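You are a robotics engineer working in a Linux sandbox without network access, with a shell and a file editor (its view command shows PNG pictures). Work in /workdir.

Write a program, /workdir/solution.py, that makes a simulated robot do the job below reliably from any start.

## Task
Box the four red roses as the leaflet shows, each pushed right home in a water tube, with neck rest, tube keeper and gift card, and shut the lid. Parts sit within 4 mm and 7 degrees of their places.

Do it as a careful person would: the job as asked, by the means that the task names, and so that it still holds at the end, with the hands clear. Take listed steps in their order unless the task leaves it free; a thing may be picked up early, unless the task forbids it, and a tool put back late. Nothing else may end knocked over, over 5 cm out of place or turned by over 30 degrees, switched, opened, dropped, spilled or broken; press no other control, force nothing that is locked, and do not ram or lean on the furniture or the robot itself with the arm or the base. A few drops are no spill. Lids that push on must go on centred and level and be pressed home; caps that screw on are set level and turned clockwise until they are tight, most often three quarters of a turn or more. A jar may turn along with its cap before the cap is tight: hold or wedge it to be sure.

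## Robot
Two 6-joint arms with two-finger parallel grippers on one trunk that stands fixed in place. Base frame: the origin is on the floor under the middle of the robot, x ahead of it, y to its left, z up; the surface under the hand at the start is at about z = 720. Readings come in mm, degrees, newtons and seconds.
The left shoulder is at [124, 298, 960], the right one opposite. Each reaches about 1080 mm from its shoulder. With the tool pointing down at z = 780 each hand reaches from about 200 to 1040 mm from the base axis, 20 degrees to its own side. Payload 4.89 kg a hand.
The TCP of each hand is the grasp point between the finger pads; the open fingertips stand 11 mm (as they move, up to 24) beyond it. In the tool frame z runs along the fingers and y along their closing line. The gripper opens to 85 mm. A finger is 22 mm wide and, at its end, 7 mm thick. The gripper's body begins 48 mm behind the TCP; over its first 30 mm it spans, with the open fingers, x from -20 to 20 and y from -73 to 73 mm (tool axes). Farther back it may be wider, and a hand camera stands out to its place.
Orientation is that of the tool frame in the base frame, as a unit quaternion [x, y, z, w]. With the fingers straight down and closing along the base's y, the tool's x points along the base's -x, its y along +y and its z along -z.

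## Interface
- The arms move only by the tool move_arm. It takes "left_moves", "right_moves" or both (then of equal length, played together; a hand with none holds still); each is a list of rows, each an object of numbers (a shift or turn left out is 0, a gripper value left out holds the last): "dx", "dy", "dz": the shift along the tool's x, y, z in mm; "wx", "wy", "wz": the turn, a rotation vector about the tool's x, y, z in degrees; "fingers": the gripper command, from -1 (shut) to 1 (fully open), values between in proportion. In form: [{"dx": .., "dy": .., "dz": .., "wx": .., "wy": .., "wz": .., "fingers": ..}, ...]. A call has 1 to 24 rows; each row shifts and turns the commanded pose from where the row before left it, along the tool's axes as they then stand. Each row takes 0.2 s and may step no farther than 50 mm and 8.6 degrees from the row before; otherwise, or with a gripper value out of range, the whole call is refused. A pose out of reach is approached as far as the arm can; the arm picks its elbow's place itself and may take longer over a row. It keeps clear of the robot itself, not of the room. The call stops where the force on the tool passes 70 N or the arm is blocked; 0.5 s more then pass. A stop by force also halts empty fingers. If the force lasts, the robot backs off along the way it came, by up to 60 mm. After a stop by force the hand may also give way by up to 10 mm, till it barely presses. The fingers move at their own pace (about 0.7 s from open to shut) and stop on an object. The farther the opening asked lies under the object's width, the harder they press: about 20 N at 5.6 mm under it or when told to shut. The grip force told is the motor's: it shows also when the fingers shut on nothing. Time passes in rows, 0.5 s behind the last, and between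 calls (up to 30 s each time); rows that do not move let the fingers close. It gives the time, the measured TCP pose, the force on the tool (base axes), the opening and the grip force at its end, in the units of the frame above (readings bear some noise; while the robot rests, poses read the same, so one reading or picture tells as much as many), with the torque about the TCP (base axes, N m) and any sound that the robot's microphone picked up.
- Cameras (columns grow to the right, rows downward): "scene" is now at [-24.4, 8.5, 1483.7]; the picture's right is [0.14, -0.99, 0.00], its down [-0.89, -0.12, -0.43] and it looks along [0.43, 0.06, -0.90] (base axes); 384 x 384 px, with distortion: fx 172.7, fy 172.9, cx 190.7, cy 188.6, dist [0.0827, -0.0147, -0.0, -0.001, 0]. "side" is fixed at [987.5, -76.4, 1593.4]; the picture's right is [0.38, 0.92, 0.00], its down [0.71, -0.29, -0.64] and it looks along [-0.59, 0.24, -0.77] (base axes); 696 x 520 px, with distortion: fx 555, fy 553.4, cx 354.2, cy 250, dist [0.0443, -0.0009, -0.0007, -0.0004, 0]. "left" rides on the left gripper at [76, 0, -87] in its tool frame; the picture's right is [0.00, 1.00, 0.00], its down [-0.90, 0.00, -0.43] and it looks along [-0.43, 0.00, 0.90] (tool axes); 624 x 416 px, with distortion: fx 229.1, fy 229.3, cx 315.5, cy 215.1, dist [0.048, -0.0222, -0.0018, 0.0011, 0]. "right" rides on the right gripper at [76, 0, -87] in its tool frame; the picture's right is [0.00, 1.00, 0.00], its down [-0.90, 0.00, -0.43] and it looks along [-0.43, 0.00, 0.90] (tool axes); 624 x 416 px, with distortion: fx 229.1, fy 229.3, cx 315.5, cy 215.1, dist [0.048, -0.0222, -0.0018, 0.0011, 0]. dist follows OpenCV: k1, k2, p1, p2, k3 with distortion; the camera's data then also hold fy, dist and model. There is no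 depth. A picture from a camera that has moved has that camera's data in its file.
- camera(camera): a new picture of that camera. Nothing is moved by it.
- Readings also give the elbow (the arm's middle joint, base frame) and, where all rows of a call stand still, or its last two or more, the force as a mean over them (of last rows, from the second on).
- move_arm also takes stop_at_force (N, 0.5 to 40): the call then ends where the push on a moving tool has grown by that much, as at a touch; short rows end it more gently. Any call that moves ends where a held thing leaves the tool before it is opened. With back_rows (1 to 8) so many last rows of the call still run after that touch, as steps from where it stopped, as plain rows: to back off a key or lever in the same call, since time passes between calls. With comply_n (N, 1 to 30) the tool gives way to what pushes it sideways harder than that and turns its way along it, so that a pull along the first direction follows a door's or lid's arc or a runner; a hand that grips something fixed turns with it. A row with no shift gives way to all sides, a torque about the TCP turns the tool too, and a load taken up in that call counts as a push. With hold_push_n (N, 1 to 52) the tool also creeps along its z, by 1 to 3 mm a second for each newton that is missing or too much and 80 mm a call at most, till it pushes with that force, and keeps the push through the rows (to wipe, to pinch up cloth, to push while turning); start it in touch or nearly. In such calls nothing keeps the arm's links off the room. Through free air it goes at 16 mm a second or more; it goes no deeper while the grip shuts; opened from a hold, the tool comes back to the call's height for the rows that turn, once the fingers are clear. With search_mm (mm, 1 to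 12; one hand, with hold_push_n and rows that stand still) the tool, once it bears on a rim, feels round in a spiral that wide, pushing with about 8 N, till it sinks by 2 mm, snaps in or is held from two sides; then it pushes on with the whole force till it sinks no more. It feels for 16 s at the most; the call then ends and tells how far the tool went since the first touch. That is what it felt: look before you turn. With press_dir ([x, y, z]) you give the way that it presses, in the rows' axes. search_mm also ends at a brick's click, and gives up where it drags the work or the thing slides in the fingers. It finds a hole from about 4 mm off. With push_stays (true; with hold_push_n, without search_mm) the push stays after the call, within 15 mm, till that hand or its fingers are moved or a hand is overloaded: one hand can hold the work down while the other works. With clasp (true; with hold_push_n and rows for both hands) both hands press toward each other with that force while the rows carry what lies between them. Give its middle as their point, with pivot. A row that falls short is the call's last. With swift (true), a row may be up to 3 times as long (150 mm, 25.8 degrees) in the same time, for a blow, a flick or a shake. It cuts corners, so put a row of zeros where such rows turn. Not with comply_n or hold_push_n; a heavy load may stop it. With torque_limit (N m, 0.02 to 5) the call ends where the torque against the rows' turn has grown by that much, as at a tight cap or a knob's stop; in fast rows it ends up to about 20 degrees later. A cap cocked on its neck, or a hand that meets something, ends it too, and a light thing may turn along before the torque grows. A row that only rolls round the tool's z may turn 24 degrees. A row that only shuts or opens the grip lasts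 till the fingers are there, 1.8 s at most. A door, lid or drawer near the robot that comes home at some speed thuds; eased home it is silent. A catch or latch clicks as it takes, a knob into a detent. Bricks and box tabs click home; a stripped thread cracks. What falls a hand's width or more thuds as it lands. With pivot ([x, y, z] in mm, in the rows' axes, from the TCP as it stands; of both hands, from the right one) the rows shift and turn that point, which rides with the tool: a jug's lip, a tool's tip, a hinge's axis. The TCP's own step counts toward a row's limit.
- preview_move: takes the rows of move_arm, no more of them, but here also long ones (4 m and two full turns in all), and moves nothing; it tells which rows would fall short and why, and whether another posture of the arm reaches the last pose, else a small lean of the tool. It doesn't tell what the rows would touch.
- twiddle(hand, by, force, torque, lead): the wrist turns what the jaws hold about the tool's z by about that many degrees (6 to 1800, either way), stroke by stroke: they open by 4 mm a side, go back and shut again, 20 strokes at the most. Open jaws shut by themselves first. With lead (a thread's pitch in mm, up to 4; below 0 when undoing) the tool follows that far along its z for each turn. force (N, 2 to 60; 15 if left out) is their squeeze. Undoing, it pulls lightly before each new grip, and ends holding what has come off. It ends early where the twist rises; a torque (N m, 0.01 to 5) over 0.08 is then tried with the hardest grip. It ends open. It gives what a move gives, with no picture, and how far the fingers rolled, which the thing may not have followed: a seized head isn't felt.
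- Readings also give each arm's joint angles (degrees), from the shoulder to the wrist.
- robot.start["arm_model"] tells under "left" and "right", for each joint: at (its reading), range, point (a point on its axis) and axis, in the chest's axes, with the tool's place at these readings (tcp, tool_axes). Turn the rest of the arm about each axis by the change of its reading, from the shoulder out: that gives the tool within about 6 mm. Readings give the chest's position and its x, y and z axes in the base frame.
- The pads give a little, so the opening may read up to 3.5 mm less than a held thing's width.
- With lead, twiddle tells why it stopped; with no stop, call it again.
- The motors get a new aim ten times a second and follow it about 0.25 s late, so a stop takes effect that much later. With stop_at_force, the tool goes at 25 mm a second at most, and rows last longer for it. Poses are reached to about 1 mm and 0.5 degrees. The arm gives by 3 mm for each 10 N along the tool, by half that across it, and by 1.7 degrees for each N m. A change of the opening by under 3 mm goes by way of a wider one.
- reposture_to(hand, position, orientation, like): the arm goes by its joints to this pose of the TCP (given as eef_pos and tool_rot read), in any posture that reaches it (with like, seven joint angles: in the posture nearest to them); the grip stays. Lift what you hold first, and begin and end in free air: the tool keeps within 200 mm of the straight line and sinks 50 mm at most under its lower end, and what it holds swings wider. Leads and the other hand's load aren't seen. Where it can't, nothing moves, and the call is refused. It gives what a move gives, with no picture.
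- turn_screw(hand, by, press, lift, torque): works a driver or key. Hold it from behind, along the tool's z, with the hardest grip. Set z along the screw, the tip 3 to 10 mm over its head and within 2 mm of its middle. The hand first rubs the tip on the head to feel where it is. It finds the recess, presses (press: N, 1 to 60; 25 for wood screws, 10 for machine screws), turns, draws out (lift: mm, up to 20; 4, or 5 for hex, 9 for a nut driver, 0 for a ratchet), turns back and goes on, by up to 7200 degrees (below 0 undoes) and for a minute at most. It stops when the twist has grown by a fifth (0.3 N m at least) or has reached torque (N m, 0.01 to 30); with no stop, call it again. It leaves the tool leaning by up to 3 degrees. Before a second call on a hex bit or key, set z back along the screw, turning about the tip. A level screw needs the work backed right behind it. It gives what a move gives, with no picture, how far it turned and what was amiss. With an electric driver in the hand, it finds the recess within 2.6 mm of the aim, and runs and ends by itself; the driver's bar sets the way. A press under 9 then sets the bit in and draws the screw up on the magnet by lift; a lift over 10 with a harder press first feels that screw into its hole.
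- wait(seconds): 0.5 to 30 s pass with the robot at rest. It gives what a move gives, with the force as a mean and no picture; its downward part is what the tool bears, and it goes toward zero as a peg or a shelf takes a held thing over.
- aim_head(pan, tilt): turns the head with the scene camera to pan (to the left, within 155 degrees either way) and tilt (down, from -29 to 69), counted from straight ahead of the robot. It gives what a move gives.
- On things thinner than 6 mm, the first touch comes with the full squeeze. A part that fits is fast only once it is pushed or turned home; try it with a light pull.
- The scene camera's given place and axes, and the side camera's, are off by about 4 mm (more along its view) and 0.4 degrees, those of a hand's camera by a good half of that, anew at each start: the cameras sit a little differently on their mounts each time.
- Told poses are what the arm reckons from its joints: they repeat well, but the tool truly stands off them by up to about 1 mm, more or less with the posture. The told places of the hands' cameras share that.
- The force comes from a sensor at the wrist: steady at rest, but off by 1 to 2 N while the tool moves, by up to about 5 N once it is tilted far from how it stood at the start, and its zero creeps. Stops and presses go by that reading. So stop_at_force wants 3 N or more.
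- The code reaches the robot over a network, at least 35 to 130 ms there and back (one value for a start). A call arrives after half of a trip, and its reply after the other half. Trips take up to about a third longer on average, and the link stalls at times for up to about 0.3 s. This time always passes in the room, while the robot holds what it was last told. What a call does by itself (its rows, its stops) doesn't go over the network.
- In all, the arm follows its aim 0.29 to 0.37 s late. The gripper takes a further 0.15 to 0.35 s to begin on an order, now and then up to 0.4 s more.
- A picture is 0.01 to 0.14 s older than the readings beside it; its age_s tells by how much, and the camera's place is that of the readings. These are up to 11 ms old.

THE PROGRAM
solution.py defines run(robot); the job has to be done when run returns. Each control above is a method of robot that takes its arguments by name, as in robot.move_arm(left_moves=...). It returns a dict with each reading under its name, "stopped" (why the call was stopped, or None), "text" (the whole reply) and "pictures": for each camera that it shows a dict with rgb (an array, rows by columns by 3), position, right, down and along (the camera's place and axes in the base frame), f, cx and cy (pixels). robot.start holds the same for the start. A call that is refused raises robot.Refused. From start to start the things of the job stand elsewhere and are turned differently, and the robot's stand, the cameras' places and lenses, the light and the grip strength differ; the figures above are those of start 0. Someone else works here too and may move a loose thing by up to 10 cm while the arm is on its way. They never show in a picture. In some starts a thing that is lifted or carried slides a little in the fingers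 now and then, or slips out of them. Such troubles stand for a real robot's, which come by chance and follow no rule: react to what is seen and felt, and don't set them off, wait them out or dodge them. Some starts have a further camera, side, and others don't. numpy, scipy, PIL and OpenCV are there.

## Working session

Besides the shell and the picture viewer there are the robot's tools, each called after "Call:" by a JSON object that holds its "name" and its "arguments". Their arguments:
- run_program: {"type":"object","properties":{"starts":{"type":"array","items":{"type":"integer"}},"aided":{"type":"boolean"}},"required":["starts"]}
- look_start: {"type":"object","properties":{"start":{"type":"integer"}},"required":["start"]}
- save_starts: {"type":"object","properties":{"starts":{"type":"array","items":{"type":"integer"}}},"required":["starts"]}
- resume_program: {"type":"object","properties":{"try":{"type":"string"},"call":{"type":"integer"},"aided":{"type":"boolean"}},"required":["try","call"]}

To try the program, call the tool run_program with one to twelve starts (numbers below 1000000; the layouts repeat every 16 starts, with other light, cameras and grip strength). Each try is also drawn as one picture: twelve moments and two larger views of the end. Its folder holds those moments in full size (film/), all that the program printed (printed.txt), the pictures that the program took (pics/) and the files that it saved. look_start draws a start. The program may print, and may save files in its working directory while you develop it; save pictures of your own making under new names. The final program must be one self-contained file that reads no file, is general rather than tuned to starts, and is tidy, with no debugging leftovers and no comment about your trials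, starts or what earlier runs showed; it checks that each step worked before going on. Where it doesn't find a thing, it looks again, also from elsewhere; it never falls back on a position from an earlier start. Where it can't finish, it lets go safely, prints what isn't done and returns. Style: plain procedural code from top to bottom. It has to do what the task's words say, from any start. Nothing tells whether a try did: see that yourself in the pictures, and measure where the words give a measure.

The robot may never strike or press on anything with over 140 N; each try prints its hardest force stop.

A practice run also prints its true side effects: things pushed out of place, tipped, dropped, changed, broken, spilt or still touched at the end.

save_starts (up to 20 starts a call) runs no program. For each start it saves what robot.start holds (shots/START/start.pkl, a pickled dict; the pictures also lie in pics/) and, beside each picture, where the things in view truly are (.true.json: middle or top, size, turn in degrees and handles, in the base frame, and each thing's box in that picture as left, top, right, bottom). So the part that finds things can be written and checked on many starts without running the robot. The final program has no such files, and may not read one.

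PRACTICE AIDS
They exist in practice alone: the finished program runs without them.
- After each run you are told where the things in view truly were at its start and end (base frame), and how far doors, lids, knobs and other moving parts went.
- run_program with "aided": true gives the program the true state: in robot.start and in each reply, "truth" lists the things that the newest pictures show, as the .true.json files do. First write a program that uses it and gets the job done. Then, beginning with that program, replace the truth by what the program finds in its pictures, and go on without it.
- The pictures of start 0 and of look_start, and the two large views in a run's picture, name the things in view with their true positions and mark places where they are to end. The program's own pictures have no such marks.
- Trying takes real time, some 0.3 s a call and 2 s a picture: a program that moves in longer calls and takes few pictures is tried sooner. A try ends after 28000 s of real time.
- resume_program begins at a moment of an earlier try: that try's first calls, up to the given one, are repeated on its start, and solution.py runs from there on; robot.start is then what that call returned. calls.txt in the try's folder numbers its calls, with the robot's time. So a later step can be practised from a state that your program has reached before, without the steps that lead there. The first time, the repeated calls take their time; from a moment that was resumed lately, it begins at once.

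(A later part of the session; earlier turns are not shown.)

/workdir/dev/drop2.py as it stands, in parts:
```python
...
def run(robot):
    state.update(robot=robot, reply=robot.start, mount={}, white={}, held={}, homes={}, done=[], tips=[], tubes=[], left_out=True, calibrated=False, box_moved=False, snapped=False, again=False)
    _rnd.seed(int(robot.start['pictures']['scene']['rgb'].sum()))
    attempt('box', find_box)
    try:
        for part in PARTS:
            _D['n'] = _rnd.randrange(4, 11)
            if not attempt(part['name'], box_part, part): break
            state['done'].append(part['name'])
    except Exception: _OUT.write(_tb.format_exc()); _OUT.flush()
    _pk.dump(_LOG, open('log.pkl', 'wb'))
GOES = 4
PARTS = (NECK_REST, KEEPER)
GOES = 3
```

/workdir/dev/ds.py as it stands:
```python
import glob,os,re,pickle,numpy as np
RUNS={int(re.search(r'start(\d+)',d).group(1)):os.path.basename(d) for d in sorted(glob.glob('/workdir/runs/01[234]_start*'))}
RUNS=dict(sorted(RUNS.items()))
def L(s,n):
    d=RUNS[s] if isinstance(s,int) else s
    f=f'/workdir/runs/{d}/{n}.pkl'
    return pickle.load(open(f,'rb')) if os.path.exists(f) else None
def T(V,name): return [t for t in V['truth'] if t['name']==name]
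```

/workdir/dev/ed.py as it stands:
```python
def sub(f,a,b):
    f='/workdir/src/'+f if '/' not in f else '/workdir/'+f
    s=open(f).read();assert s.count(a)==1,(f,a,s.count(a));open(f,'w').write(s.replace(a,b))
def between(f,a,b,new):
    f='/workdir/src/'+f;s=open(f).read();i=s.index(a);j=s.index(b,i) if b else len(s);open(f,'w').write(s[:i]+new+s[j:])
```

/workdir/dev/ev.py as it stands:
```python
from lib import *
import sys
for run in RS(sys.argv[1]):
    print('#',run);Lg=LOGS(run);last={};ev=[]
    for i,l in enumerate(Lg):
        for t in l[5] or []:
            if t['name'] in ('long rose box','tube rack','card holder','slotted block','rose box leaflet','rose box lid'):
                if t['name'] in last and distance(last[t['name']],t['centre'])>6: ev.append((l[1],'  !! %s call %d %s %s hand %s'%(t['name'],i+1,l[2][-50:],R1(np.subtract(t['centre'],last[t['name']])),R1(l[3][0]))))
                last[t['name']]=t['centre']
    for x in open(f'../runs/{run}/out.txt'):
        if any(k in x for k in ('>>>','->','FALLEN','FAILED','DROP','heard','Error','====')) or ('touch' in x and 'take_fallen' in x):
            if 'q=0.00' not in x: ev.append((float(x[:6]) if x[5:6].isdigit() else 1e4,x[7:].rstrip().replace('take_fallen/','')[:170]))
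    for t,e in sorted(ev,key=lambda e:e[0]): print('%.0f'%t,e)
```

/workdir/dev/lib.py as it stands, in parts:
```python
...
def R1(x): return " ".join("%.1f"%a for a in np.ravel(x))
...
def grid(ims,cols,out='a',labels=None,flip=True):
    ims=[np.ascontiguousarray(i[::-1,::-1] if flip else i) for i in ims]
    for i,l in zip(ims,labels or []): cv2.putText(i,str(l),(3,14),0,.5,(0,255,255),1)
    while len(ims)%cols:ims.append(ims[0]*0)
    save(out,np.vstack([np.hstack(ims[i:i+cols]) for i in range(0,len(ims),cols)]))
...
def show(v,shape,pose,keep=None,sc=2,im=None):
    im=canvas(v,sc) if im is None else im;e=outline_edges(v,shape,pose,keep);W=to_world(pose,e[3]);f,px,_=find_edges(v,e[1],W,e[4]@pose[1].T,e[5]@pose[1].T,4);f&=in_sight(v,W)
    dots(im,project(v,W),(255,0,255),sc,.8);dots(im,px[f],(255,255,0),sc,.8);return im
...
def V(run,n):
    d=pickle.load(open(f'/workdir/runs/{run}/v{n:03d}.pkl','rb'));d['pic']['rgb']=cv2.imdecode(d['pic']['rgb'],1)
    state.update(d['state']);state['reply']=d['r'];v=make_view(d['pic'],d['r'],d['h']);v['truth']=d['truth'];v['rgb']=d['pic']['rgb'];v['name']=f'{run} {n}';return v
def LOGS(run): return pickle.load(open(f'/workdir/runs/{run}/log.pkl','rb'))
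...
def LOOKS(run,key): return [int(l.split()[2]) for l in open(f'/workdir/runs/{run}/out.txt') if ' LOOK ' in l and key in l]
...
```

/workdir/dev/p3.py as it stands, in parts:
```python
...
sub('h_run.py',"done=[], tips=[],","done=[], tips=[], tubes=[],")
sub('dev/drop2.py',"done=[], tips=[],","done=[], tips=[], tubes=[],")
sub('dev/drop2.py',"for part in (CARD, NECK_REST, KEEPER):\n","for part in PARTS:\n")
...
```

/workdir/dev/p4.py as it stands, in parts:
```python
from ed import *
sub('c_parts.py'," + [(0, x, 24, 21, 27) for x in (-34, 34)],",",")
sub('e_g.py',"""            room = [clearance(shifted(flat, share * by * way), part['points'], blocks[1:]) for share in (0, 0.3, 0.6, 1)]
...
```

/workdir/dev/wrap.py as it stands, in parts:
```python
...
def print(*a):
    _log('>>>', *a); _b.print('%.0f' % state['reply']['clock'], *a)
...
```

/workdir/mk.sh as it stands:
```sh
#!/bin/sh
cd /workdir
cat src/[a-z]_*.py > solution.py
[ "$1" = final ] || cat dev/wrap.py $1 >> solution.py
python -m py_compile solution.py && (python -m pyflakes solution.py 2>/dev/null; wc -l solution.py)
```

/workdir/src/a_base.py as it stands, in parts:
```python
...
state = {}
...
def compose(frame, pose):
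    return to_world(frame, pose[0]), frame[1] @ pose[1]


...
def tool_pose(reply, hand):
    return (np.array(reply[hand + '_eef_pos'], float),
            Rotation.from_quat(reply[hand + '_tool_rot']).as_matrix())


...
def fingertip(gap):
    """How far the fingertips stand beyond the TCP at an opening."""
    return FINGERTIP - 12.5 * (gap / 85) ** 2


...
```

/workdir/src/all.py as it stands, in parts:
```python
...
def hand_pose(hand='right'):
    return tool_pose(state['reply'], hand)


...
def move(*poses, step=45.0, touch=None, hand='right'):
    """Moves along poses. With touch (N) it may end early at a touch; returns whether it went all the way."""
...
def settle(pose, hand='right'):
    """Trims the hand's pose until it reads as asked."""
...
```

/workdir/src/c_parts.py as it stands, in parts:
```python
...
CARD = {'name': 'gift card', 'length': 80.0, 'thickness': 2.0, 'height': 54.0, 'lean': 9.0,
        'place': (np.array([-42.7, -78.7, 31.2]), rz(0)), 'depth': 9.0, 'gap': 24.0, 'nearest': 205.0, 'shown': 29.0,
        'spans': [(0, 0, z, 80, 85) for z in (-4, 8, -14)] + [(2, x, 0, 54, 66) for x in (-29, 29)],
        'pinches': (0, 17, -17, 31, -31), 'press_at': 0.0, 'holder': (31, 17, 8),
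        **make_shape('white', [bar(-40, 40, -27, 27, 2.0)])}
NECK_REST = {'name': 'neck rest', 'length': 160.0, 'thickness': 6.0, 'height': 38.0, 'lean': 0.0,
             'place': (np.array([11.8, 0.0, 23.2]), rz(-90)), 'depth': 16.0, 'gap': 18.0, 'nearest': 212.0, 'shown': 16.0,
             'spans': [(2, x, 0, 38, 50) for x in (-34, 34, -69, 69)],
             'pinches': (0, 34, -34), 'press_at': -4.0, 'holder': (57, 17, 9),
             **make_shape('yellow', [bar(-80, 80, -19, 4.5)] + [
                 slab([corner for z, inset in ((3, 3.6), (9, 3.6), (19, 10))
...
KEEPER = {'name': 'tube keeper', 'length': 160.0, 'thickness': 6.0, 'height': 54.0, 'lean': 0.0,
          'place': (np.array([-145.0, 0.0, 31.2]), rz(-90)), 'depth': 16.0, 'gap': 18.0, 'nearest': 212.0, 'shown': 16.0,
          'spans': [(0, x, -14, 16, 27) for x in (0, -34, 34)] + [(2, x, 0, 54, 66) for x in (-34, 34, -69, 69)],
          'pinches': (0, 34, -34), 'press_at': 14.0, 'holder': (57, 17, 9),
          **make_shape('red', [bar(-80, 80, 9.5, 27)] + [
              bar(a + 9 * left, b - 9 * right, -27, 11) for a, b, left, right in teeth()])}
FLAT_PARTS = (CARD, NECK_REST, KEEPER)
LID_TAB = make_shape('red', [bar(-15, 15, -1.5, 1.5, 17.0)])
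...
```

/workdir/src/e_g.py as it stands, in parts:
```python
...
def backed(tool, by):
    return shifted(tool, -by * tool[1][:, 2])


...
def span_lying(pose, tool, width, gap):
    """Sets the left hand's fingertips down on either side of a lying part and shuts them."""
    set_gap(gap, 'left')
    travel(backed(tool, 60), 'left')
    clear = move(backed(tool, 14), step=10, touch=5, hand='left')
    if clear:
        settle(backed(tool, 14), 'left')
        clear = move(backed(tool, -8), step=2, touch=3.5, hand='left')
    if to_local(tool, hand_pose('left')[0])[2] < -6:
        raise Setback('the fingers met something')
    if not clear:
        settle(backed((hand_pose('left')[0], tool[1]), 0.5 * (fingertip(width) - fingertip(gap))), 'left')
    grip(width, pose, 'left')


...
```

```bash
cd /workdir/dev; python ev.py '029_start0' | head -12; python ev.py '029_start2'; grep "take_fallen/near_place q" ../runs/029_start0/out.txt | head -3; cat > t3.py <<'E'
from lib import *
for l in LOGS('029_start2'):
    if 'span_lying' in l[2]:
        t=[x for x in (l[5] or []) if x['name']=='gift card']
        print(l[0],l[1],l[2][-30:],(R1(t[0]['centre']),t[0]['yaw'],t[0].get('tilt')) if t else '',(l[6] or '')[:90])
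E
python t3.py
```

```text
# 029_start0
0 ===== box
28 ===== gift card
47   !! card holder call 27 take_part/draw_forward/move/move/play 23.0 0.0 0.0 hand 227.7 26.8 743.1
130 >>> gift card: it does not sit in its place.
185   -> shove 288.6 145.3 808.3 z 0.0 0.0 -10.0 by 25.0 -0.5 0.0
195   touch shove left -0.6 -0.7 -12.5
211   FALLEN 3 q=0.34 box -51.8 23.8 54.1 tilt 69 yaw -140 | err 100.2 9.5 14.1 tilt 17
268 >>> gift card: it is not in sight.
315   -> shove 310.5 147.9 798.2 z -2.6 0.1 -9.7 by 25.0 -0.5 0.0
325   touch shove left 0.5 -0.0 -20.2
392 >>> gift card: it is not in sight.
# 029_start2
0 ===== box
28 ===== gift card
87 >>> gift card: it does not sit in its place.
135   FALLEN 3 q=0.98 box -42.8 -38.9 5.2 tilt 90 yaw -88 | err 0.4 -0.2 0.2 tilt 90
135   -> shove 488.4 52.8 749.2 z 0.0 0.0 -10.0 by 25.0 0.8 0.0
148   touch shove left -0.6 0.2 -10.8
165   FALLEN 3 q=0.98 box -43.7 -28.7 5.2 tilt 90 yaw -88 | err -0.3 -0.0 0.2 tilt 90
165   -> shove 498.7 54.0 749.2 z 0.0 0.0 -10.0 by 25.0 0.8 0.0
178   touch shove left 0.3 -0.4 -10.7
195   FALLEN 3 q=0.95 box -44.9 -13.9 5.2 tilt 90 yaw -89 | err -0.6 -0.4 0.2 tilt 90
195   -> hand_over
219   touch hand_over/span_lying left -0.3 0.1 -7.7
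224 >>> gift card: the fingers did not close on it.
265   FALLEN 2 q=0.09 box -384.9 -60.3 35.9 tilt 51 yaw -122 | err -38.9 341.0 30.9 tilt 90
308   FALLEN 3 q=0.88 box -42.6 -32.2 5.2 tilt 90 yaw -88 | err 0.2 -0.2 0.2 tilt 90
308   -> shove 501.2 53.0 749.2 z 0.0 0.0 -10.0 by 25.0 0.8 0.0
324   touch shove left 0.1 0.1 -10.6
341   FALLEN 3 q=0.98 box -43.0 -17.2 5.2 tilt 90 yaw -88 | err 0.1 -0.3 0.2 tilt 90
341   -> shove 510.1 53.7 749.2 z 0.0 0.0 -10.0 by 25.0 0.8 0.0
356   touch shove left -0.7 0.0 -10.8
373   FALLEN 3 q=0.98 box -43.2 -4.8 5.2 tilt 90 yaw -88 | err 0.5 -0.7 0.2 tilt 90
373   -> hand_over
397   touch hand_over/span_lying left 0.2 -0.1 -7.9
403 >>> gift card: the fingers did not close on it.
407 >>> FAILED
 185.0   fit take_fallen/near_place q=1.00 d 3.9 -1.8 6.8 a 13.7 @ 288.7 151.7 758.0
 185.0   fit take_fallen/near_place q=1.00 d 3.6 -1.3 -4.4 a 14.1 @ 289.2 151.9 758.8
 185.0   fit take_fallen/near_place q=0.56 d 4.4 1.9 -7.4 a 3.9 @ 292.4 151.1 767.8
move_arm 208.1 d_over/span_lying/set_gap/play ('514.0 56.0 725.0', -88.0, 90) 
move_arm 212.0 over/span_lying/move/move/play ('514.0 56.0 725.0', -88.0, 90) 
move_arm 214.7 over/span_lying/move/move/play ('514.0 56.0 725.0', -88.0, 90) 
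move_arm 215.8 nd_over/span_lying/settle/play ('514.0 56.0 725.0', -88.0, 90) 
move_arm 218.6 over/span_lying/move/move/play ('514.0 56.0 725.0', -88.0, 90) stopped in row 11 (left hand): the force on the tool changed by as much as was asked; the 
move_arm 219.8 nd_over/span_lying/settle/play ('514.0 56.0 725.0', -88.0, 90) 
move_arm 221.5 hand_over/span_lying/grip/play ('493.0 53.0 725.0', -88.0, 90) stopped in row 1 (left hand): the held thing left the tool; the commanded pose is now the 
move_arm 223.7 r/span_lying/grip/set_gap/play ('495.0 53.0 725.0', -88.0, 90) 
move_arm 387.8 d_over/span_lying/set_gap/play ('522.0 55.0 725.0', -88.0, 90) 
move_arm 391.7 over/span_lying/move/move/play ('522.0 55.0 725.0', -88.0, 90) 
move_arm 394.4 over/span_lying/move/move/play ('522.0 55.0 725.0', -88.0, 90) 
move_arm 397.1 over/span_lying/move/move/play ('522.0 55.0 725.0', -88.0, 90) stopped in row 11 (left hand): the force on the tool changed by as much as was asked; the 
move_arm 398.2 nd_over/span_lying/settle/play ('522.0 55.0 725.0', -88.0, 90) 
move_arm 399.4 nd_over/span_lying/settle/play ('522.0 55.0 725.0', -88.0, 90) 
move_arm 401.1 hand_over/span_lying/grip/play ('505.0 52.0 725.0', -88.0, 90) stopped in row 1 (left hand): the held thing left the tool; the commanded pose is now the 
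move_arm 403.3 r/span_lying/grip/set_gap/play ('506.0 52.0 725.0', -87.0, 90) 
```

```bash
cd /workdir/dev; cat > e1.py <<'E'
from ed import *
sub('c_parts.py',"(0, 17, -17, 31, -31)","(0, 17, -17, 34, -34)")
sub('e_g.py','''    clear = move(backed(tool, 14), step=10, touch=5, hand='left')
    if clear:
        settle(backed(tool, 14), 'left')
        clear = move(backed(tool, -8), step=2, touch=3.5, hand='left')
''','''    if move(backed(tool, 14), step=10, touch=5, hand='left'):
        settle(backed(tool, 14), 'left')
        move(backed(tool, -8), step=2, touch=3.5, hand='left')
''')
sub('e_g.py','''    if not clear:
        settle(backed((hand_pose('left')[0], tool[1]), 0.5 * (fingertip(width) - fingertip(gap))), 'left')
''','')
sub('dev/drop2.py',"PARTS = (NECK_REST, KEEPER)","PARTS = (CARD, NECK_REST, KEEPER)")
sub('dev/drop2.py',"_rnd.randrange(4, 11)","_rnd.randrange(2, 9)")
E
python e1.py; cd ..; ./mk.sh dev/drop2.py
```

```text
1712 solution.py
```

Call:
{"name": "run_program", "arguments": {"starts": [2,6,7,9,14,16], "aided": true}}

```text
start 2: the program ran to its end; ended at 481 s after 302 calls; force stops 0; side effects: none; picture: runs/030_start2/film.png
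truly, at the start (base frame, mm): long rose box middle [528.0, 11.0, 752.0], turned -88.0 degrees; neck rest middle [324.0, 166.0, 745.0], turned -101.0 degrees; tube keeper middle [359.0, 159.0, 753.0], turned -101.0 degrees; gift card middle [318.0, -49.0, 753.0], turned -96.0 degrees; water tube middle [443.0, 270.0, 766.0], turned -98.0 degrees; water tube middle [488.0, 264.0, 766.0], turned -98.0 degrees; water tube middle [534.0, 257.0, 766.0], turned -98.0 degrees; water tube middle [580.0, 251.0, 766.0], turned -98.0 degrees; long red rose middle [482.0, -214.0, 733.0], turned 0.0 degrees; short red rose middle [447.0, -257.0, 734.0], turned 0.0 degrees; long red rose middle [482.0, -300.0, 733.0], turned 0.0 degrees; short red rose middle [446.0, -343.0, 734.0], turned 0.0 degrees; tube rack middle [511.0, 260.0, 738.0], turned -98.0 degrees; rose box lid middle [646.0, 15.0, 863.0], turned to 112.0 degrees (shut 0.0, open 112.0); rose box leaflet middle [793.0, -121.0, 853.0], turned -92.0 degrees; slotted block middle [341.0, 163.0, 729.0], turned -101.0 degrees
truly, at the end (base frame, mm): long rose box middle [528.0, 11.0, 752.0], turned -88.0 degrees; neck rest middle [297.0, 163.0, 741.0], turned -102.0 degrees; tube keeper middle [330.0, 164.0, 753.0], turned -102.0 degrees; gift card middle [448.0, 51.0, 751.0], turned -88.0 degrees; water tube middle [443.0, 270.0, 766.0], turned -98.0 degrees; water tube middle [488.0, 264.0, 766.0], turned -98.0 degrees; water tube middle [534.0, 257.0, 766.0], turned -98.0 degrees; water tube middle [580.0, 251.0, 766.0], turned -98.0 degrees; long red rose middle [482.0, -214.0, 733.0], turned 0.0 degrees; short red rose middle [447.0, -257.0, 734.0], turned 0.0 degrees; long red rose middle [482.0, -300.0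, 733.0], turned 0.0 degrees; short red rose middle [446.0, -343.0, 734.0], turned 0.0 degrees; slotted block middle [316.0, 168.0, 729.0], turned -102.0 degrees; tube rack middle [511.0, 260.0, 738.0], turned -98.0 degrees; card holder middle [321.0, -50.0, 728.0], turned -96.0 degrees; rose box lid middle [646.0, 15.0, 863.0], turned to 112.0 degrees (shut 0.0, open 112.0)
truly, parts that move: rose box lid turns from 0 (shut) to 112 (open) degrees: 112 at the start, 112 to 112 on the way, 112 at the end
56 gift card: it slipped out of the fingers.
229 neck rest: it slipped out of the fingers.
397 neck rest: the fingers met something.
477 neck rest: the fingers met something.

start 6: the program ran to its end; ended at 226 s after 150 calls; force stops 0; side effects: none; picture: runs/030_start6/film.png
truly, at the start (base frame, mm): long rose box middle [413.0, 109.0, 752.0], turned -91.0 degrees; neck rest middle [183.0, 238.0, 745.0], turned -91.0 degrees; tube keeper middle [219.0, 237.0, 753.0], turned -91.0 degrees; gift card middle [266.0, 88.0, 753.0], turned -98.0 degrees; water tube middle [291.0, 348.0, 766.0], turned -87.0 degrees; water tube middle [337.0, 350.0, 766.0], turned -87.0 degrees; water tube middle [383.0, 353.0, 766.0], turned -87.0 degrees; water tube middle [429.0, 356.0, 766.0], turned -87.0 degrees; long red rose middle [332.0, -114.0, 733.0], turned 0.0 degrees; short red rose middle [297.0, -157.0, 734.0], turned 0.0 degrees; long red rose middle [332.0, -200.0, 733.0], turned 0.0 degrees; short red rose middle [297.0, -243.0, 734.0], turned 0.0 degrees; tube rack middle [360.0, 352.0, 738.0], turned -87.0 degrees; rose box lid middle [530.0, 107.0, 863.0], turned to 112.0 degrees (shut 0.0, open 112.0); rose box leaflet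 middle [659.0, -21.0, 853.0], turned -87.0 degrees; slotted block middle [201.0, 237.0, 729.0], turned -91.0 degrees
truly, at the end (base frame, mm): long rose box middle [414.0, 109.0, 752.0], turned -91.0 degrees; neck rest middle [183.0, 238.0, 745.0], turned -91.0 degrees; tube keeper middle [219.0, 237.0, 753.0], turned -91.0 degrees; gift card middle [410.0, 21.0, 725.0], turned -22.0 degrees; water tube middle [291.0, 348.0, 766.0], turned -87.0 degrees; water tube middle [337.0, 350.0, 766.0], turned -87.0 degrees; water tube middle [383.0, 353.0, 766.0], turned -87.0 degrees; water tube middle [429.0, 356.0, 766.0], turned -87.0 degrees; long red rose middle [332.0, -114.0, 733.0], turned 0.0 degrees; short red rose middle [297.0, -157.0, 734.0], turned 0.0 degrees; long red rose middle [332.0, -200.0, 733.0], turned 0.0 degrees; short red rose middle [297.0, -243.0, 734.0], turned 0.0 degrees; rose box lid middle [531.0, 107.0, 863.0], turned to 112.0 degrees (shut 0.0, open 112.0); card holder middle [268.0, 87.0, 728.0], turned -98.0 degrees; rose box leaflet middle [659.0, -21.0, 853.0], turned -87.0 degrees; slotted block middle [201.0, 237.0, 729.0], turned -91.0 degrees
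truly, parts that move: rose box lid turns from 0 (shut) to 112 (open) degrees: 112 at the start, 112 to 112 on the way, 112 at the end
53 gift card: it slipped out of the fingers.
151 gift card: it slipped out of the fingers.
222 gift card: the fingers did not close on it.
226 The left hand could not be cleared: the arm could not get there.

start 7: the program ran to its end; ended at 379 s after 249 calls; force stops 0; side effects: none; picture: runs/030_start7/film.png
truly, at the start (base frame, mm): long rose box middle [461.0, 58.0, 752.0], turned -90.0 degrees; neck rest middle [273.0, 115.0, 745.0], turned -95.0 degrees; tube keeper middle [308.0, 112.0, 753.0], turned -95.0 degrees; gift card middle [303.0, -31.0, 753.0], turned -105.0 degrees; water tube middle [361.0, 304.0, 766.0], turned -85.0 degrees; water tube middle [407.0, 307.0, 766.0], turned -85.0 degrees; water tube middle [453.0, 311.0, 766.0], turned -85.0 degrees; water tube middle [499.0, 314.0, 766.0], turned -85.0 degrees; long red rose middle [382.0, -164.0, 733.0], turned 0.0 degrees; short red rose middle [347.0, -207.0, 734.0], turned 0.0 degrees; long red rose middle [382.0, -250.0, 733.0], turned 0.0 degrees; short red rose middle [347.0, -293.0, 734.0], turned 0.0 degrees; satin reel middle [880.0, 305.0, 733.0], turned 180.0 degrees; rose box lid middle [578.0, 59.0, 863.0], turned to 112.0 degrees (shut 0.0, open 112.0); satin reel middle [868.0, 215.0, 733.0], turned 180.0 degrees; rose box leaflet middle [706.0, 70.0, 853.0], turned -86.0 degrees
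truly, at the end (base frame, mm): long rose box middle [461.0, 58.0, 752.0], turned -90.0 degrees; neck rest middle [273.0, 115.0, 745.0], turned -95.0 degrees; tube keeper middle [308.0, 112.0, 753.0], turned -95.0 degrees; gift card middle [337.0, 49.0, 731.0], turned -96.0 degrees; water tube middle [361.0, 304.0, 766.0], turned -85.0 degrees; water tube middle [407.0, 307.0, 766.0], turned -85.0 degrees; water tube middle [453.0, 311.0, 766.0], turned -85.0 degrees; water tube middle [499.0, 314.0, 766.0], turned -85.0 degrees; long red rose middle [382.0, -164.0, 733.0], turned 0.0 degrees; short red rose middle [347.0, -207.0, 734.0], turned 0.0 degrees; long red rose middle [382.0, -250.0, 733.0], turned 0.0 degrees; short red rose middle [347.0, -293.0, 734.0], turned 0.0 degrees; slotted block middle [290.0, 114.0, 729.0], turned -95.0 degrees; card holder middle [306.0, -32.0, 728.0], turned -105.0 degrees; rose box lid middle [578.0, 59.0, 863.0], turned to 112.0 degrees (shut 0.0, open 112.0); tube rack middle [430.0, 309.0, 738.0], turned -85.0 degrees
truly, parts that move: rose box lid turns from 0 (shut) to 112 (open) degrees: 112 at the start, 112 to 112 on the way, 112 at the end
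54 gift card: it slipped out of the fingers.
228 gift card: the fingers met something.
356 gift card: the fingers met something.

start 9: the program ran to its end; ended at 630 s after 438 calls; force stops 0; side effects: none; picture: runs/030_start9/film.png
truly, at the start (base frame, mm): long rose box middle [446.0, 21.0, 752.0], turned -94.0 degrees; neck rest middle [252.0, 192.0, 745.0], turned -91.0 degrees; tube keeper middle [288.0, 192.0, 753.0], turned -91.0 degrees; gift card middle [246.0, -77.0, 753.0], turned -108.0 degrees; water tube middle [351.0, 257.0, 766.0], turned -85.0 degrees; water tube middle [397.0, 261.0, 766.0], turned -85.0 degrees; water tube middle [443.0, 265.0, 766.0], turned -85.0 degrees; water tube middle [528.0, 250.0, 758.0], turned -158.0 degrees; long red rose middle [382.0, -214.0, 733.0], turned 0.0 degrees; short red rose middle [347.0, -257.0, 734.0], turned 0.0 degrees; long red rose middle [382.0, -300.0, 733.0], turned 0.0 degrees; short red rose middle [346.0, -343.0, 734.0], turned 0.0 degrees; rose box lid middle [563.0, 12.0, 863.0], turned to 112.0 degrees (shut 0.0, open 112.0); tube rack middle [420.0, 263.0, 738.0], turned -85.0 degrees; rose box leaflet middle [697.0, -58.0, 853.0], turned -87.0 degrees; slotted block middle [270.0, 192.0, 729.0], turned -91.0 degrees
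truly, at the end (base frame, mm): long rose box middle [445.0, 18.0, 752.0], turned -94.0 degrees; neck rest middle [444.0, 7.0, 743.0], turned 176.0 degrees; tube keeper middle [456.0, 163.0, 751.0], turned 176.0 degrees; gift card middle [369.0, 67.0, 751.0], turned -95.0 degrees; water tube middle [369.0, 260.0, 766.0], turned -90.0 degrees; water tube middle [414.0, 264.0, 766.0], turned -86.0 degrees; water tube middle [460.0, 267.0, 766.0], turned -86.0 degrees; water tube middle [541.0, 250.0, 759.0], turned -161.0 degrees; long red rose middle [382.0, -214.0, 733.0], turned 0.0 degrees; short red rose middle [347.0, -257.0, 734.0], turned 0.0 degrees; long red rose middle [382.0, -300.0, 733.0], turned 0.0 degrees; short red rose middle [346.0, -343.0, 734.0], turned 0.0 degrees; rose box lid middle [562.0, 10.0, 863.0], turned to 112.0 degrees (shut 0.0, open 112.0); tube rack middle [437.0, 265.0, 738.0], turned -86.0 degrees; slotted block middle [270.0, 192.0, 729.0], turned -90.0 degrees; rose box leaflet middle [697.0, -58.0, 853.0], turned -87.0 degrees
truly, parts that move: rose box lid turns from 0 (shut) to 112 (open) degrees: 112 at the start, 112 to 112 on the way, 112 at the end
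51 gift card: it slipped out of the fingers.
220 neck rest: it slipped out of the fingers.
337 tube keeper: it slipped out of the fingers.
471 tube keeper: it does not go down its slot.

start 14: the program ran to its end; ended at 751 s after 555 calls; force stops 0; side effects: none; picture: runs/030_start14/film.png
truly, at the start (base frame, mm): long rose box middle [477.0, -23.0, 752.0], turned -91.0 degrees; neck rest middle [266.0, 17.0, 745.0], turned -94.0 degrees; tube keeper middle [302.0, 15.0, 753.0], turned -94.0 degrees; gift card middle [335.0, -131.0, 753.0], turned -83.0 degrees; water tube middle [330.0, 232.0, 758.0], turned 166.0 degrees; water tube middle [442.0, 219.0, 766.0], turned -92.0 degrees; water tube middle [488.0, 218.0, 766.0], turned -92.0 degrees; water tube middle [533.0, 217.0, 766.0], turned -92.0 degrees; long red rose middle [432.0, -264.0, 733.0], turned 0.0 degrees; short red rose middle [397.0, -307.0, 734.0], turned 0.0 degrees; long red rose middle [432.0, -350.0, 733.0], turned 0.0 degrees; short red rose middle [396.0, -393.0, 734.0], turned 0.0 degrees; rose box lid middle [595.0, -25.0, 863.0], turned to 112.0 degrees (shut 0.0, open 112.0); tube rack middle [465.0, 219.0, 738.0], turned -92.0 degrees; rose box leaflet middle [748.0, -93.0, 853.0], turned -95.0 degrees; card holder middle [338.0, -130.0, 728.0], turned -83.0 degrees
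truly, at the end (base frame, mm): long rose box middle [476.0, -23.0, 752.0], turned -91.0 degrees; neck rest middle [475.0, -36.0, 743.0], turned 179.0 degrees; tube keeper middle [480.0, 122.0, 751.0], turned -1.0 degrees; gift card middle [399.0, 20.0, 751.0], turned -91.0 degrees; water tube middle [330.0, 232.0, 758.0], turned 166.0 degrees; water tube middle [442.0, 219.0, 766.0], turned -92.0 degrees; water tube middle [488.0, 218.0, 766.0], turned -92.0 degrees; water tube middle [533.0, 217.0, 766.0], turned -92.0 degrees; long red rose middle [432.0, -264.0, 733.0], turned 0.0 degrees; short red rose middle [397.0, -307.0, 734.0], turned 0.0 degrees; long red rose middle [432.0, -350.0, 733.0], turned 0.0 degrees; short red rose middle [396.0, -393.0, 734.0], turned 0.0 degrees; rose box lid middle [594.0, -26.0, 863.0], turned to 112.0 degrees (shut 0.0, open 112.0); tube rack middle [465.0, 219.0, 738.0], turned -92.0 degrees; slotted block middle [284.0, 16.0, 729.0], turned -95.0 degrees; card holder middle [340.0, -126.0, 728.0], turned -88.0 degrees
truly, parts that move: rose box lid turns from 0 (shut) to 112 (open) degrees: 112 at the start, 112 to 112 on the way, 112 at the end
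50 gift card: it slipped out of the fingers.
272 gift card: it cannot be gripped as it lies.
412 neck rest: it slipped out of the fingers.
540 tube keeper: it slipped out of the fingers.
636 tube keeper: the arm could not get there.

start 16: the program ran to its end; ended at 214 s after 144 calls; force stops 0; side effects: none; picture: runs/030_start16/film.png
truly, at the start (base frame, mm): long rose box middle [368.0, 111.0, 752.0], turned -91.0 degrees; neck rest middle [187.0, 182.0, 745.0], turned -99.0 degrees; tube keeper middle [222.0, 177.0, 753.0], turned -99.0 degrees; gift card middle [182.0, 23.0, 753.0], turned -81.0 degrees; water tube middle [264.0, 358.0, 766.0], turned -83.0 degrees; water tube middle [310.0, 363.0, 766.0], turned -83.0 degrees; water tube middle [356.0, 368.0, 766.0], turned -83.0 degrees; water tube middle [401.0, 373.0, 766.0], turned -83.0 degrees; long red rose middle [332.0, -114.0, 733.0], turned 0.0 degrees; short red rose middle [297.0, -157.0, 734.0], turned 0.0 degrees; long red rose middle [332.0, -200.0, 733.0], turned 0.0 degrees; short red rose middle [297.0, -243.0, 734.0], turned 0.0 degrees; tube rack middle [333.0, 366.0, 738.0], turned -83.0 degrees; rose box lid middle [486.0, 109.0, 863.0], turned to 112.0 degrees (shut 0.0, open 112.0); rose box leaflet middle [638.0, 80.0, 853.0], turned -95.0 degrees
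truly, at the end (base frame, mm): long rose box middle [368.0, 111.0, 752.0], turned -91.0 degrees; neck rest middle [187.0, 182.0, 745.0], turned -99.0 degrees; tube keeper middle [222.0, 177.0, 753.0], turned -99.0 degrees; gift card middle [250.0, 32.0, 730.0], turned -82.0 degrees; water tube middle [264.0, 358.0, 766.0], turned -83.0 degrees; water tube middle [310.0, 363.0, 766.0], turned -83.0 degrees; water tube middle [356.0, 368.0, 766.0], turned -83.0 degrees; water tube middle [401.0, 373.0, 766.0], turned -83.0 degrees; long red rose middle [332.0, -114.0, 733.0], turned 0.0 degrees; short red rose middle [297.0, -157.0, 734.0], turned 0.0 degrees; long red rose middle [332.0, -200.0, 733.0], turned 0.0 degrees; short red rose middle [297.0, -243.0, 734.0], turned 0.0 degrees
truly, parts that move: rose box lid turns from 0 (shut) to 112 (open) degrees: 112 at the start, 112 to 112 on the way, 112 at the end
79 gift card: it slipped out of the fingers.
146 gift card: there is no room to get at it.
208 gift card: there is no room to get at it.
```

```bash
cd /workdir/dev; python ev.py '030_*' | cut -c1-200; grep -h "MOVE FAILED" ../runs/030_*/out.txt | cut -c1-330
```

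```text
# 030_start2
0 ===== box
28 ===== gift card
52 DROP at row 1 from 329.1 -50.6 880.6
54    heard: thud pocket_card/move/move/play
56   MOVE FAILED pocket_card 451.6 51.8 880.0 at 452.2 52.3 880.7 None []
56 >>> gift card: it slipped out of the fingers.
104   FALLEN 3 q=0.99 box 29.7 -134.2 1.0 tilt 90 yaw -94 | err 0.6 -0.2 0.0 tilt 90
104   -> hand_over
128   touch hand_over/span_lying left 0.2 -0.7 -6.6
151   -> pinch_free
199 ===== neck rest
226 DROP at row 0 from 333.6 166.9 879.7
228    heard: thud slot_plate/move/move/play
229   MOVE FAILED slot_plate 509.5 -1.0 880.0 at 509.1 -1.9 880.1 None []
229 >>> neck rest: it slipped out of the fingers.
279   FALLEN 4 q=0.86 box -145.0 -175.1 36.9 tilt 0 yaw -102 | err 0.7 0.3 -0.1 tilt 0
279   -> shove 349.6 151.3 799.9 z 0.0 0.0 -10.0 by -25.0 -0.7 -0.0
303   touch shove left 0.1 0.2 -14.1
322   FALLEN 4 q=0.89 box -149.6 -195.8 20.9 tilt 90 yaw -102 | err 0.9 0.2 -0.1 tilt 90
322   -> shove 332.8 154.4 764.9 z 0.0 0.0 -10.0 by -44.0 9.4 0.0
347   touch shove left -0.7 -0.4 -13.1
350   !! slotted block call 202 take_fallen/shove/play/play -25.0 6.0 0.0 hand 290.2 164.1 767.9
368   FALLEN 4 q=0.89 box -158.4 -226.3 20.9 tilt 90 yaw -102 | err 1.1 0.1 -0.1 tilt 90
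368   -> hand_over
397   touch hand_over/span_lying left -0.9 1.2 -26.1
397 >>> neck rest: the fingers met something.
446   FALLEN 4 q=0.89 box -158.5 -226.4 20.9 tilt 89 yaw -102 | err 1.1 0.3 -0.1 tilt 90
446   -> hand_over
477   touch hand_over/span_lying left -1.0 -0.1 -26.8
477 >>> neck rest: the fingers met something.
# 030_start6
0 ===== box
28 ===== gift card
50 DROP at row 2 from 277.3 87.5 880.3
53   MOVE FAILED pocket_card 338.3 154.3 880.0 at 339.2 154.0 880.2 None []
53 >>> gift card: it slipped out of the fingers.
112   FALLEN 3 q=0.98 box -35.8 -119.4 11.0 tilt 86 yaw -79 | err 0.5 -0.2 1.0 tilt 86
112   -> hand_over
138   touch hand_over/span_lying left -0.8 -0.7 -5.7
150    heard: thud hand_over/move/move/play/play
151   MOVE FAILED hand_over 410.1 51.1 1058.0 at 413.3 58.4 1062.3 None []
151 >>> gift card: it slipped out of the fingers.
195   FALLEN 3 q=1.00 box 88.2 -0.5 5.2 tilt 90 yaw -23 | err -0.3 0.2 0.2 tilt 90
195   -> hand_over
217   touch hand_over/span_lying left -0.0 -0.2 -6.0
222 >>> gift card: the fingers did not close on it.
226   MOVE FAILED let_go 414.2 23.3 920.0 at 412.9 25.1 904.6 None []
226 >>> The left hand could not be cleared: the arm could not get there.
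# 030_start7
0 ===== box
28 ===== gift card
50 DROP at row 2 from 314.9 -31.1 879.7
53    heard: thud pocket_card/move/move/play
54   MOVE FAILED pocket_card 385.9 102.5 880.0 at 387.1 102.1 879.3 None []
54 >>> gift card: it slipped out of the fingers.
139   FALLEN 3 q=0.86 box 11.7 -94.2 26.1 tilt 10 yaw -96 | err 0.2 0.2 -0.9 tilt 10
139   -> shove 358.0 48.1 793.8 z 2.6 -0.0 -9.7 by -25.0 0.2 -0.0
156   touch shove left 0.5 -0.3 -10.6
172   FALLEN 3 q=0.89 box 10.5 -123.0 11.5 tilt 66 yaw -96 | err 1.4 -0.4 0.5 tilt 67
172   -> hand_over
220   -> pinch_free
227   touch hand_over/pinch_free left -0.1 0.2 -5.1
228 >>> gift card: the fingers met something.
298   FALLEN 3 q=0.91 box 10.7 -123.2 11.6 tilt 67 yaw -96 | err 1.3 0.4 0.6 tilt 67
298   -> hand_over
348   -> pinch_free
355   touch hand_over/pinch_free left 0.3 1.0 -7.1
356 >>> gift card: the fingers met something.
# 030_start9
0 ===== box
28 ===== gift card
47 DROP at row 3 from 247.3 -78.6 794.9
51   MOVE FAILED take_part 247.3 -78.6 819.9 at 247.0 -78.7 819.3 None []
51 >>> gift card: it slipped out of the fingers.
101   FALLEN 4 q=1.00 box 119.9 -162.4 13.5 tilt 117 yaw -108 | err -0.3 -0.8 0.5 tilt 116
101   -> hand_over
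146   -> pinch_free
195 ===== neck rest
217 DROP at row 1 from 262.5 192.6 879.3
219    heard: thud slot_plate/move/move/play
220   MOVE FAILED slot_plate 424.5 9.8 880.0 at 423.9 9.8 880.4 None []
220 >>> neck rest: it slipped out of the fingers.
256   FALLEN 4 q=0.88 box -98.5 -134.4 19.4 tilt 1 yaw -108 | err -0.6 -0.2 0.4 tilt 0
275   -> pinch_free
309 ===== tube keeper
333 DROP at row 1 from 297.7 192.2 880.1
337   MOVE FAILED slot_plate 435.8 166.8 880.0 at 436.1 166.5 879.9 None []
337 >>> tube keeper: it slipped out of the fingers.
369   FALLEN 3 q=0.82 box -157.7 -104.8 45.2 tilt 48 yaw -112 | err -0.6 -0.4 0.2 tilt 49
389   -> pinch_free
471 >>> tube keeper: it does not go down its slot.
524   FALLEN 4 q=0.82 box -163.0 -149.3 21.1 tilt 137 yaw -86 | err -0.2 -0.2 0.1 tilt 136
524   -> hand_over
560   touch hand_over/span_lying left -3.5 0.2 -4.0
563   !! tube rack call 352 take_fallen/hand_over/move/move/play/play 18.0 1.0 0.0 hand 427.7 -400.8 1119.8
582   -> pinch_free
# 030_start14
0 ===== box
26 ===== gift card
47 DROP at row 2 from 336.6 -131.2 795.3
50   MOVE FAILED take_part 336.6 -131.2 820.3 at 336.6 -131.4 819.7 None []
50 >>> gift card: it slipped out of the fingers.
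100   FALLEN 4 q=0.67 box 111.1 -139.6 34.0 tilt 179 yaw -84 | err -1.2 -0.1 1.0 tilt 3
100   -> shove 334.3 -131.3 805.0 z 0.0 0.0 -10.0 by -25.0 0.6 -0.0
116   touch shove left -0.8 0.4 -8.8
118   !! card holder call 72 take_fallen/shove/play/play -4.0 -1.0 6.0 hand 309.2 -131.2 802.9
120   !! card holder call 73 take_fallen/shove/move/move/play/play 3.0 1.0 -6.0 hand 308.6 -131.4 862.3
134   FALLEN 4 q=0.74 box 111.6 -142.5 33.4 tilt 173 yaw -85 | err -2.1 -0.6 0.4 tilt 9
134   -> shove 322.7 -131.9 804.2 z 0.0 0.0 -10.0 by -25.0 0.6 -0.0
150   touch shove left -0.9 -0.2 -9.2
152   !! card holder call 91 take_fallen/shove/play/play -3.0 -1.0 6.0 hand 297.9 -130.9 802.8
154   !! card holder call 92 take_fallen/shove/move/move/play/play 3.0 1.0 -6.0 hand 297.4 -131.2 862.3
168   FALLEN 4 q=0.64 box 108.5 -135.6 33.8 tilt 171 yaw -84 | err 1.9 -0.6 0.8 tilt 4
168   -> shove 334.7 -128.9 804.5 z 0.0 0.0 -10.0 by -40.0 0.9 -0.0
186   touch shove left -0.4 -0.2 -9.5
188   !! card holder call 110 take_fallen/shove/play/play -7.0 0.0 8.0 hand 294.8 -128.0 800.5
190   !! card holder call 111 take_fallen/shove/move/move/play/play 6.0 0.0 -8.0 hand 294.4 -128.1 860.8
205   FALLEN 4 q=0.64 box 107.4 -140.4 33.4 tilt 170 yaw -85 | err 0.0 -0.4 0.4 tilt 9
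205   -> shove 323.3 -127.5 804.0 z 0.0 0.0 -10.0 by -40.0 0.9 -0.0
220   touch shove left -0.2 -0.1 -9.3
239   FALLEN 4 q=0.58 box 105.4 -138.9 33.8 tilt 167 yaw -87 | err 0.6 -0.5 0.8 tilt 9
239   -> shove 329.7 -125.8 804.2 z 0.0 0.0 -10.0 by -25.0 0.6 -0.0
254   touch shove left 0.2 -1.1 -9.2
256   !! card holder call 148 take_fallen/shove/play/play -5.0 0.0 7.0 hand 303.5 -124.5 802.3
257   !! card holder call 149 take_fallen/shove/move/move/play/play 3.0 1.0 -7.0 hand 303.3 -124.4 862.4
272   FALLEN 4 q=0.67 box 106.4 -138.6 33.2 tilt 171 yaw -88 | err -1.1 -0.5 0.2 tilt 9
272 >>> gift card: it cannot be gripped as it lies.
326   FALLEN 4 q=0.79 box 106.0 -138.8 33.9 tilt 8 yaw -88 | err -1.3 -0.0 0.9 tilt 9
385 ===== neck rest
410 DROP at row 2 from 266.1 16.9 771.8
412   MOVE FAILED take_part 266.1 16.9 796.8 at 265.9 17.5 797.0 None []
412 >>> neck rest: it slipped out of the fingers.
449   FALLEN 4 q=0.80 box -35.9 -212.4 25.2 tilt 1 yaw -95 | err -0.6 -0.6 0.2 tilt 0
516 ===== tube keeper
537 DROP at row 2 from 311.7 14.2 880.1
540   MOVE FAILED slot_plate 459.5 122.5 880.0 at 458.5 123.3 878.8 None []
540 >>> tube keeper: it slipped out of the fingers.
571   FALLEN 3 q=0.79 box -115.9 -121.8 3.0 tilt 90 yaw -100 | err -0.8 -0.9 0.0 tilt 90
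571   -> hand_over
600   touch hand_over/span_lying left -0.3 -0.0 -5.9
622   -> pinch_free
636   MOVE FAILED hand_over 350.0 245.0 1440.0 at 438.1 76.9 1036.3 None ['left hand out of reach, approached as far as the arm can: row 1 (row 1: joint 6 at its end (1 is at
636 >>> tube keeper: the arm could not get there.
694   FALLEN 4 q=0.81 box -32.5 -175.3 33.1 tilt 0 yaw -95 | err -0.6 -0.8 0.1 tilt 0
# 030_start16
0 ===== box
29 ===== gift card
49   !! card holder call 27 take_part/draw_forward/move/move/play/play 26.0 0.0 0.0 hand 227.6 25.8 743.8
75 DROP at row 1 from 209.6 22.3 819.4
79   MOVE FAILED take_part 219.6 22.3 880.0 at 219.6 22.3 881.0 None []
79 >>> gift card: it slipped out of the fingers.
129   FALLEN 3 q=0.84 box 81.2 -116.2 10.4 tilt 110 yaw -82 | err 0.0 -0.3 0.4 tilt 109
129   -> hand_over
146 >>> gift card: there is no room to get at it.
190   FALLEN 4 q=0.85 box 80.9 -116.2 10.4 tilt 110 yaw -82 | err -0.0 -0.0 0.4 tilt 109
190   -> hand_over
208 >>> gift card: there is no room to get at it.
  50.5   MOVE FAILED take_part 336.6 -131.2 820.3 at 336.6 -131.4 819.7 None []
 412.0   MOVE FAILED take_part 266.1 16.9 796.8 at 265.9 17.5 797.0 None []
 540.3   MOVE FAILED slot_plate 459.5 122.5 880.0 at 458.5 123.3 878.8 None []
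 636.1   MOVE FAILED take_fallen/hand_over 350.0 245.0 1440.0 at 438.1 76.9 1036.3 None ['left hand out of reach, approached as far as the arm can: row 1 (row 1: joint 6 at its end (1 is at the shoulder); short by 1.0 mm and 4.0 degrees)']
  78.7   MOVE FAILED take_part 219.6 22.3 880.0 at 219.6 22.3 881.0 None []
  55.5   MOVE FAILED pocket_card 451.6 51.8 880.0 at 452.2 52.3 880.7 None []
 229.2   MOVE FAILED slot_plate 509.5 -1.0 880.0 at 509.1 -1.9 880.1 None []
  53.0   MOVE FAILED pocket_card 338.3 154.3 880.0 at 339.2 154.0 880.2 None []
 151.3   MOVE FAILED take_fallen/hand_over 410.1 51.1 1058.0 at 413.3 58.4 1062.3 None []
 226.4   MOVE FAILED let_go 414.2 23.3 920.0 at 412.9 25.1 904.6 None []
  54.1   MOVE FAILED pocket_card 385.9 102.5 880.0 at 387.1 102.1 879.3 None []
  50.7   MOVE FAILED take_part 247.3 -78.6 819.9 at 247.0 -78.7 819.3 None []
 220.5   MOVE FAILED slot_plate 424.5 9.8 880.0 at 423.9 9.8 880.4 None []
 336.8   MOVE FAILED slot_plate 435.8 166.8 880.0 at 436.1 166.5 879.9 None []
```

```bash
cd /workdir/dev; grep -B8 -A1 "touch.*hand_over/pinch_free" ../runs/030_start7/out.txt | cut -c1-150 | head -12; cat > t1.py <<'E'
from lib import *
run='030_start7'
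ns=LOOKS(run,'hand_over');print(ns)
ims=[]
for n in ns[:3]:
    v=V(run,n);t=[x for x in v['truth'] if x['name']=='gift card'][0];print(t, R1(v['tool'][0]))
    p=compose(tool_pose(state['reply'],'left'),state['held']['left']['grasp']);print(R1(p[0]),p[1],state['held']['left']['width'],state['reply']['left_finger_gap'])
    ims.append(show(v,CARD,p,sc=1))
grid(ims,2)
for l in LOGS(run):
    if 'hand_over' in l[2] and l[1]<230 and l[1]>195:
        t=[x for x in (l[5] or []) if x['name']=='gift card']
        print(l[0],l[1],l[2][-30:],R1(l[3][0]),(R1(t[0]['centre']),t[0]['yaw'],t[0].get('tilt')) if t else '',(l[6] or '')[:50])
E
python t1.py
```

```text
 172.2 LOOK 25 take_fallen/survey call 111
 172.2   FALLEN 3 q=0.89 box 10.5 -123.0 11.5 tilt 66 yaw -96 | err 1.4 -0.4 0.5 tilt 67
 172.2   -> hand_over
 215.2 LOOK 26 take_fallen/hand_over call 126
 217.5 LOOK 27 take_fallen/hand_over call 129
 219.9 LOOK 28 take_fallen/hand_over call 132
 219.9   fit take_fallen/hand_over q=0.61 d 0.6 -0.2 -0.3 a 4.0 @ 416.4 45.2 1051.3
 219.9   -> pinch_free
 226.9   touch take_fallen/hand_over/pinch_free left -0.1 0.2 -5.1 
 228.1 >>> gift card: the fingers met something.
--
 298.4 LOOK 35 take_fallen/find_anywhere/survey call 182
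[26, 27, 28, 36, 37, 38]
{'name': 'gift card', 'centre': [417.0, 45.0, 1052.0], 'size': [80.0, 2.0, 54.0], 'yaw': 30.0, 'tilt': 2, 'foot_top_z': [1024.0, 1080.0]} 471.8 -50.3 1156.0
417.0 45.4 1051.4 [[ 0.87 -0.5   0.01]
 [ 0.5   0.87 -0.  ]
 [-0.01  0.01  1.  ]] 80 80.0
{'name': 'gift card', 'centre': [417.0, 45.0, 1052.0], 'size': [80.0, 2.0, 54.0], 'yaw': 30.0, 'tilt': 2, 'foot_top_z': [1024.0, 1080.0]} 446.7 -6.9 1168.3
417.0 45.3 1051.4 [[ 0.87 -0.5   0.01]
 [ 0.5   0.87 -0.  ]
 [-0.01  0.01  1.  ]] 80 80.0
{'name': 'gift card', 'centre': [417.0, 45.0, 1052.0], 'size': [80.0, 2.0, 54.0], 'yaw': 30.0, 'tilt': 2, 'foot_top_z': [1024.0, 1080.0]} 416.9 44.9 1183.3
417.1 45.3 1051.4 [[ 0.87 -0.5   0.01]
 [ 0.5   0.87 -0.  ]
 [-0.01  0.01  1.  ]] 80 80.0
move_arm 195.7 span_lying/move/move/play/play 430.6 -400.6 1118.8 ('337.0 50.0 731.0', -95.0, 67) 
move_arm 197.7 over/span_lying/grip/play/play 430.6 -400.6 1118.8 ('337.0 49.0 732.0', -95.0, 68) 
move_arm 199.3 /hand_over/move/move/play/play 430.6 -400.6 1118.8 ('341.0 49.0 756.0', -95.0, 68) 
move_arm 204.8 /hand_over/move/move/play/play 430.6 -400.7 1118.8 ('411.0 116.0 1057.0', 31.0, 92) 
move_arm 208.1 /hand_over/move/move/play/play 430.7 -400.8 1118.8 ('417.0 45.0 1052.0', 30.0, 2) 
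move_arm 209.7 en/hand_over/set_gap/play/play 430.7 -400.8 1118.8 ('417.0 45.0 1052.0', 30.0, 2) 
move_arm 212.8 /hand_over/move/move/play/play 517.7 -128.2 1182.2 ('417.0 45.0 1052.0', 30.0, 2) 
move_arm 214.1 /hand_over/move/move/play/play 471.6 -50.2 1155.8 ('417.0 45.0 1052.0', 30.0, 2) 
wait 215.2 take_fallen/hand_over/look 471.8 -50.3 1156.0 ('417.0 45.0 1052.0', 30.0, 2) 
camera 215.2 take_fallen/hand_over/look 471.8 -50.3 1156.0 ('417.0 45.0 1052.0', 30.0, 2) 
move_arm 216.5 /hand_over/move/move/play/play 446.8 -7.0 1168.3 ('417.0 45.0 1052.0', 30.0, 2) 
wait 217.5 take_fallen/hand_over/look 446.7 -6.9 1168.3 ('417.0 45.0 1052.0', 30.0, 2) 
camera 217.5 take_fallen/hand_over/look 446.7 -6.9 1168.3 ('417.0 45.0 1052.0', 30.0, 2) 
move_arm 218.8 /hand_over/move/move/play/play 416.8 44.8 1183.3 ('417.0 45.0 1052.0', 30.0, 2) 
wait 219.9 take_fallen/hand_over/look 416.9 44.9 1183.3 ('417.0 45.0 1052.0', 30.0, 2) 
camera 219.9 take_fallen/hand_over/look 416.9 44.9 1183.3 ('417.0 45.0 1052.0', 30.0, 2) 
move_arm 222.6 pinch_free/move/move/play/play 414.7 43.0 1124.0 ('417.0 45.0 1052.0', 30.0, 2) 
move_arm 223.7 er/pinch_free/settle/play/play 414.6 42.0 1123.1 ('417.0 45.0 1052.0', 30.0, 2) 
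move_arm 224.9 er/pinch_free/settle/play/play 414.6 42.1 1122.9 ('417.0 45.0 1052.0', 30.0, 2) 
move_arm 226.9 pinch_free/move/move/play/play 415.5 43.2 1098.4 ('417.0 46.0 1052.0', 30.0, 2) stopped in row 6 (right hand): the force on the to
move_arm 228.1 /back_away/move/move/play/play 415.1 42.2 1128.9 ('417.0 45.0 1052.0', 30.0, 2) 
```

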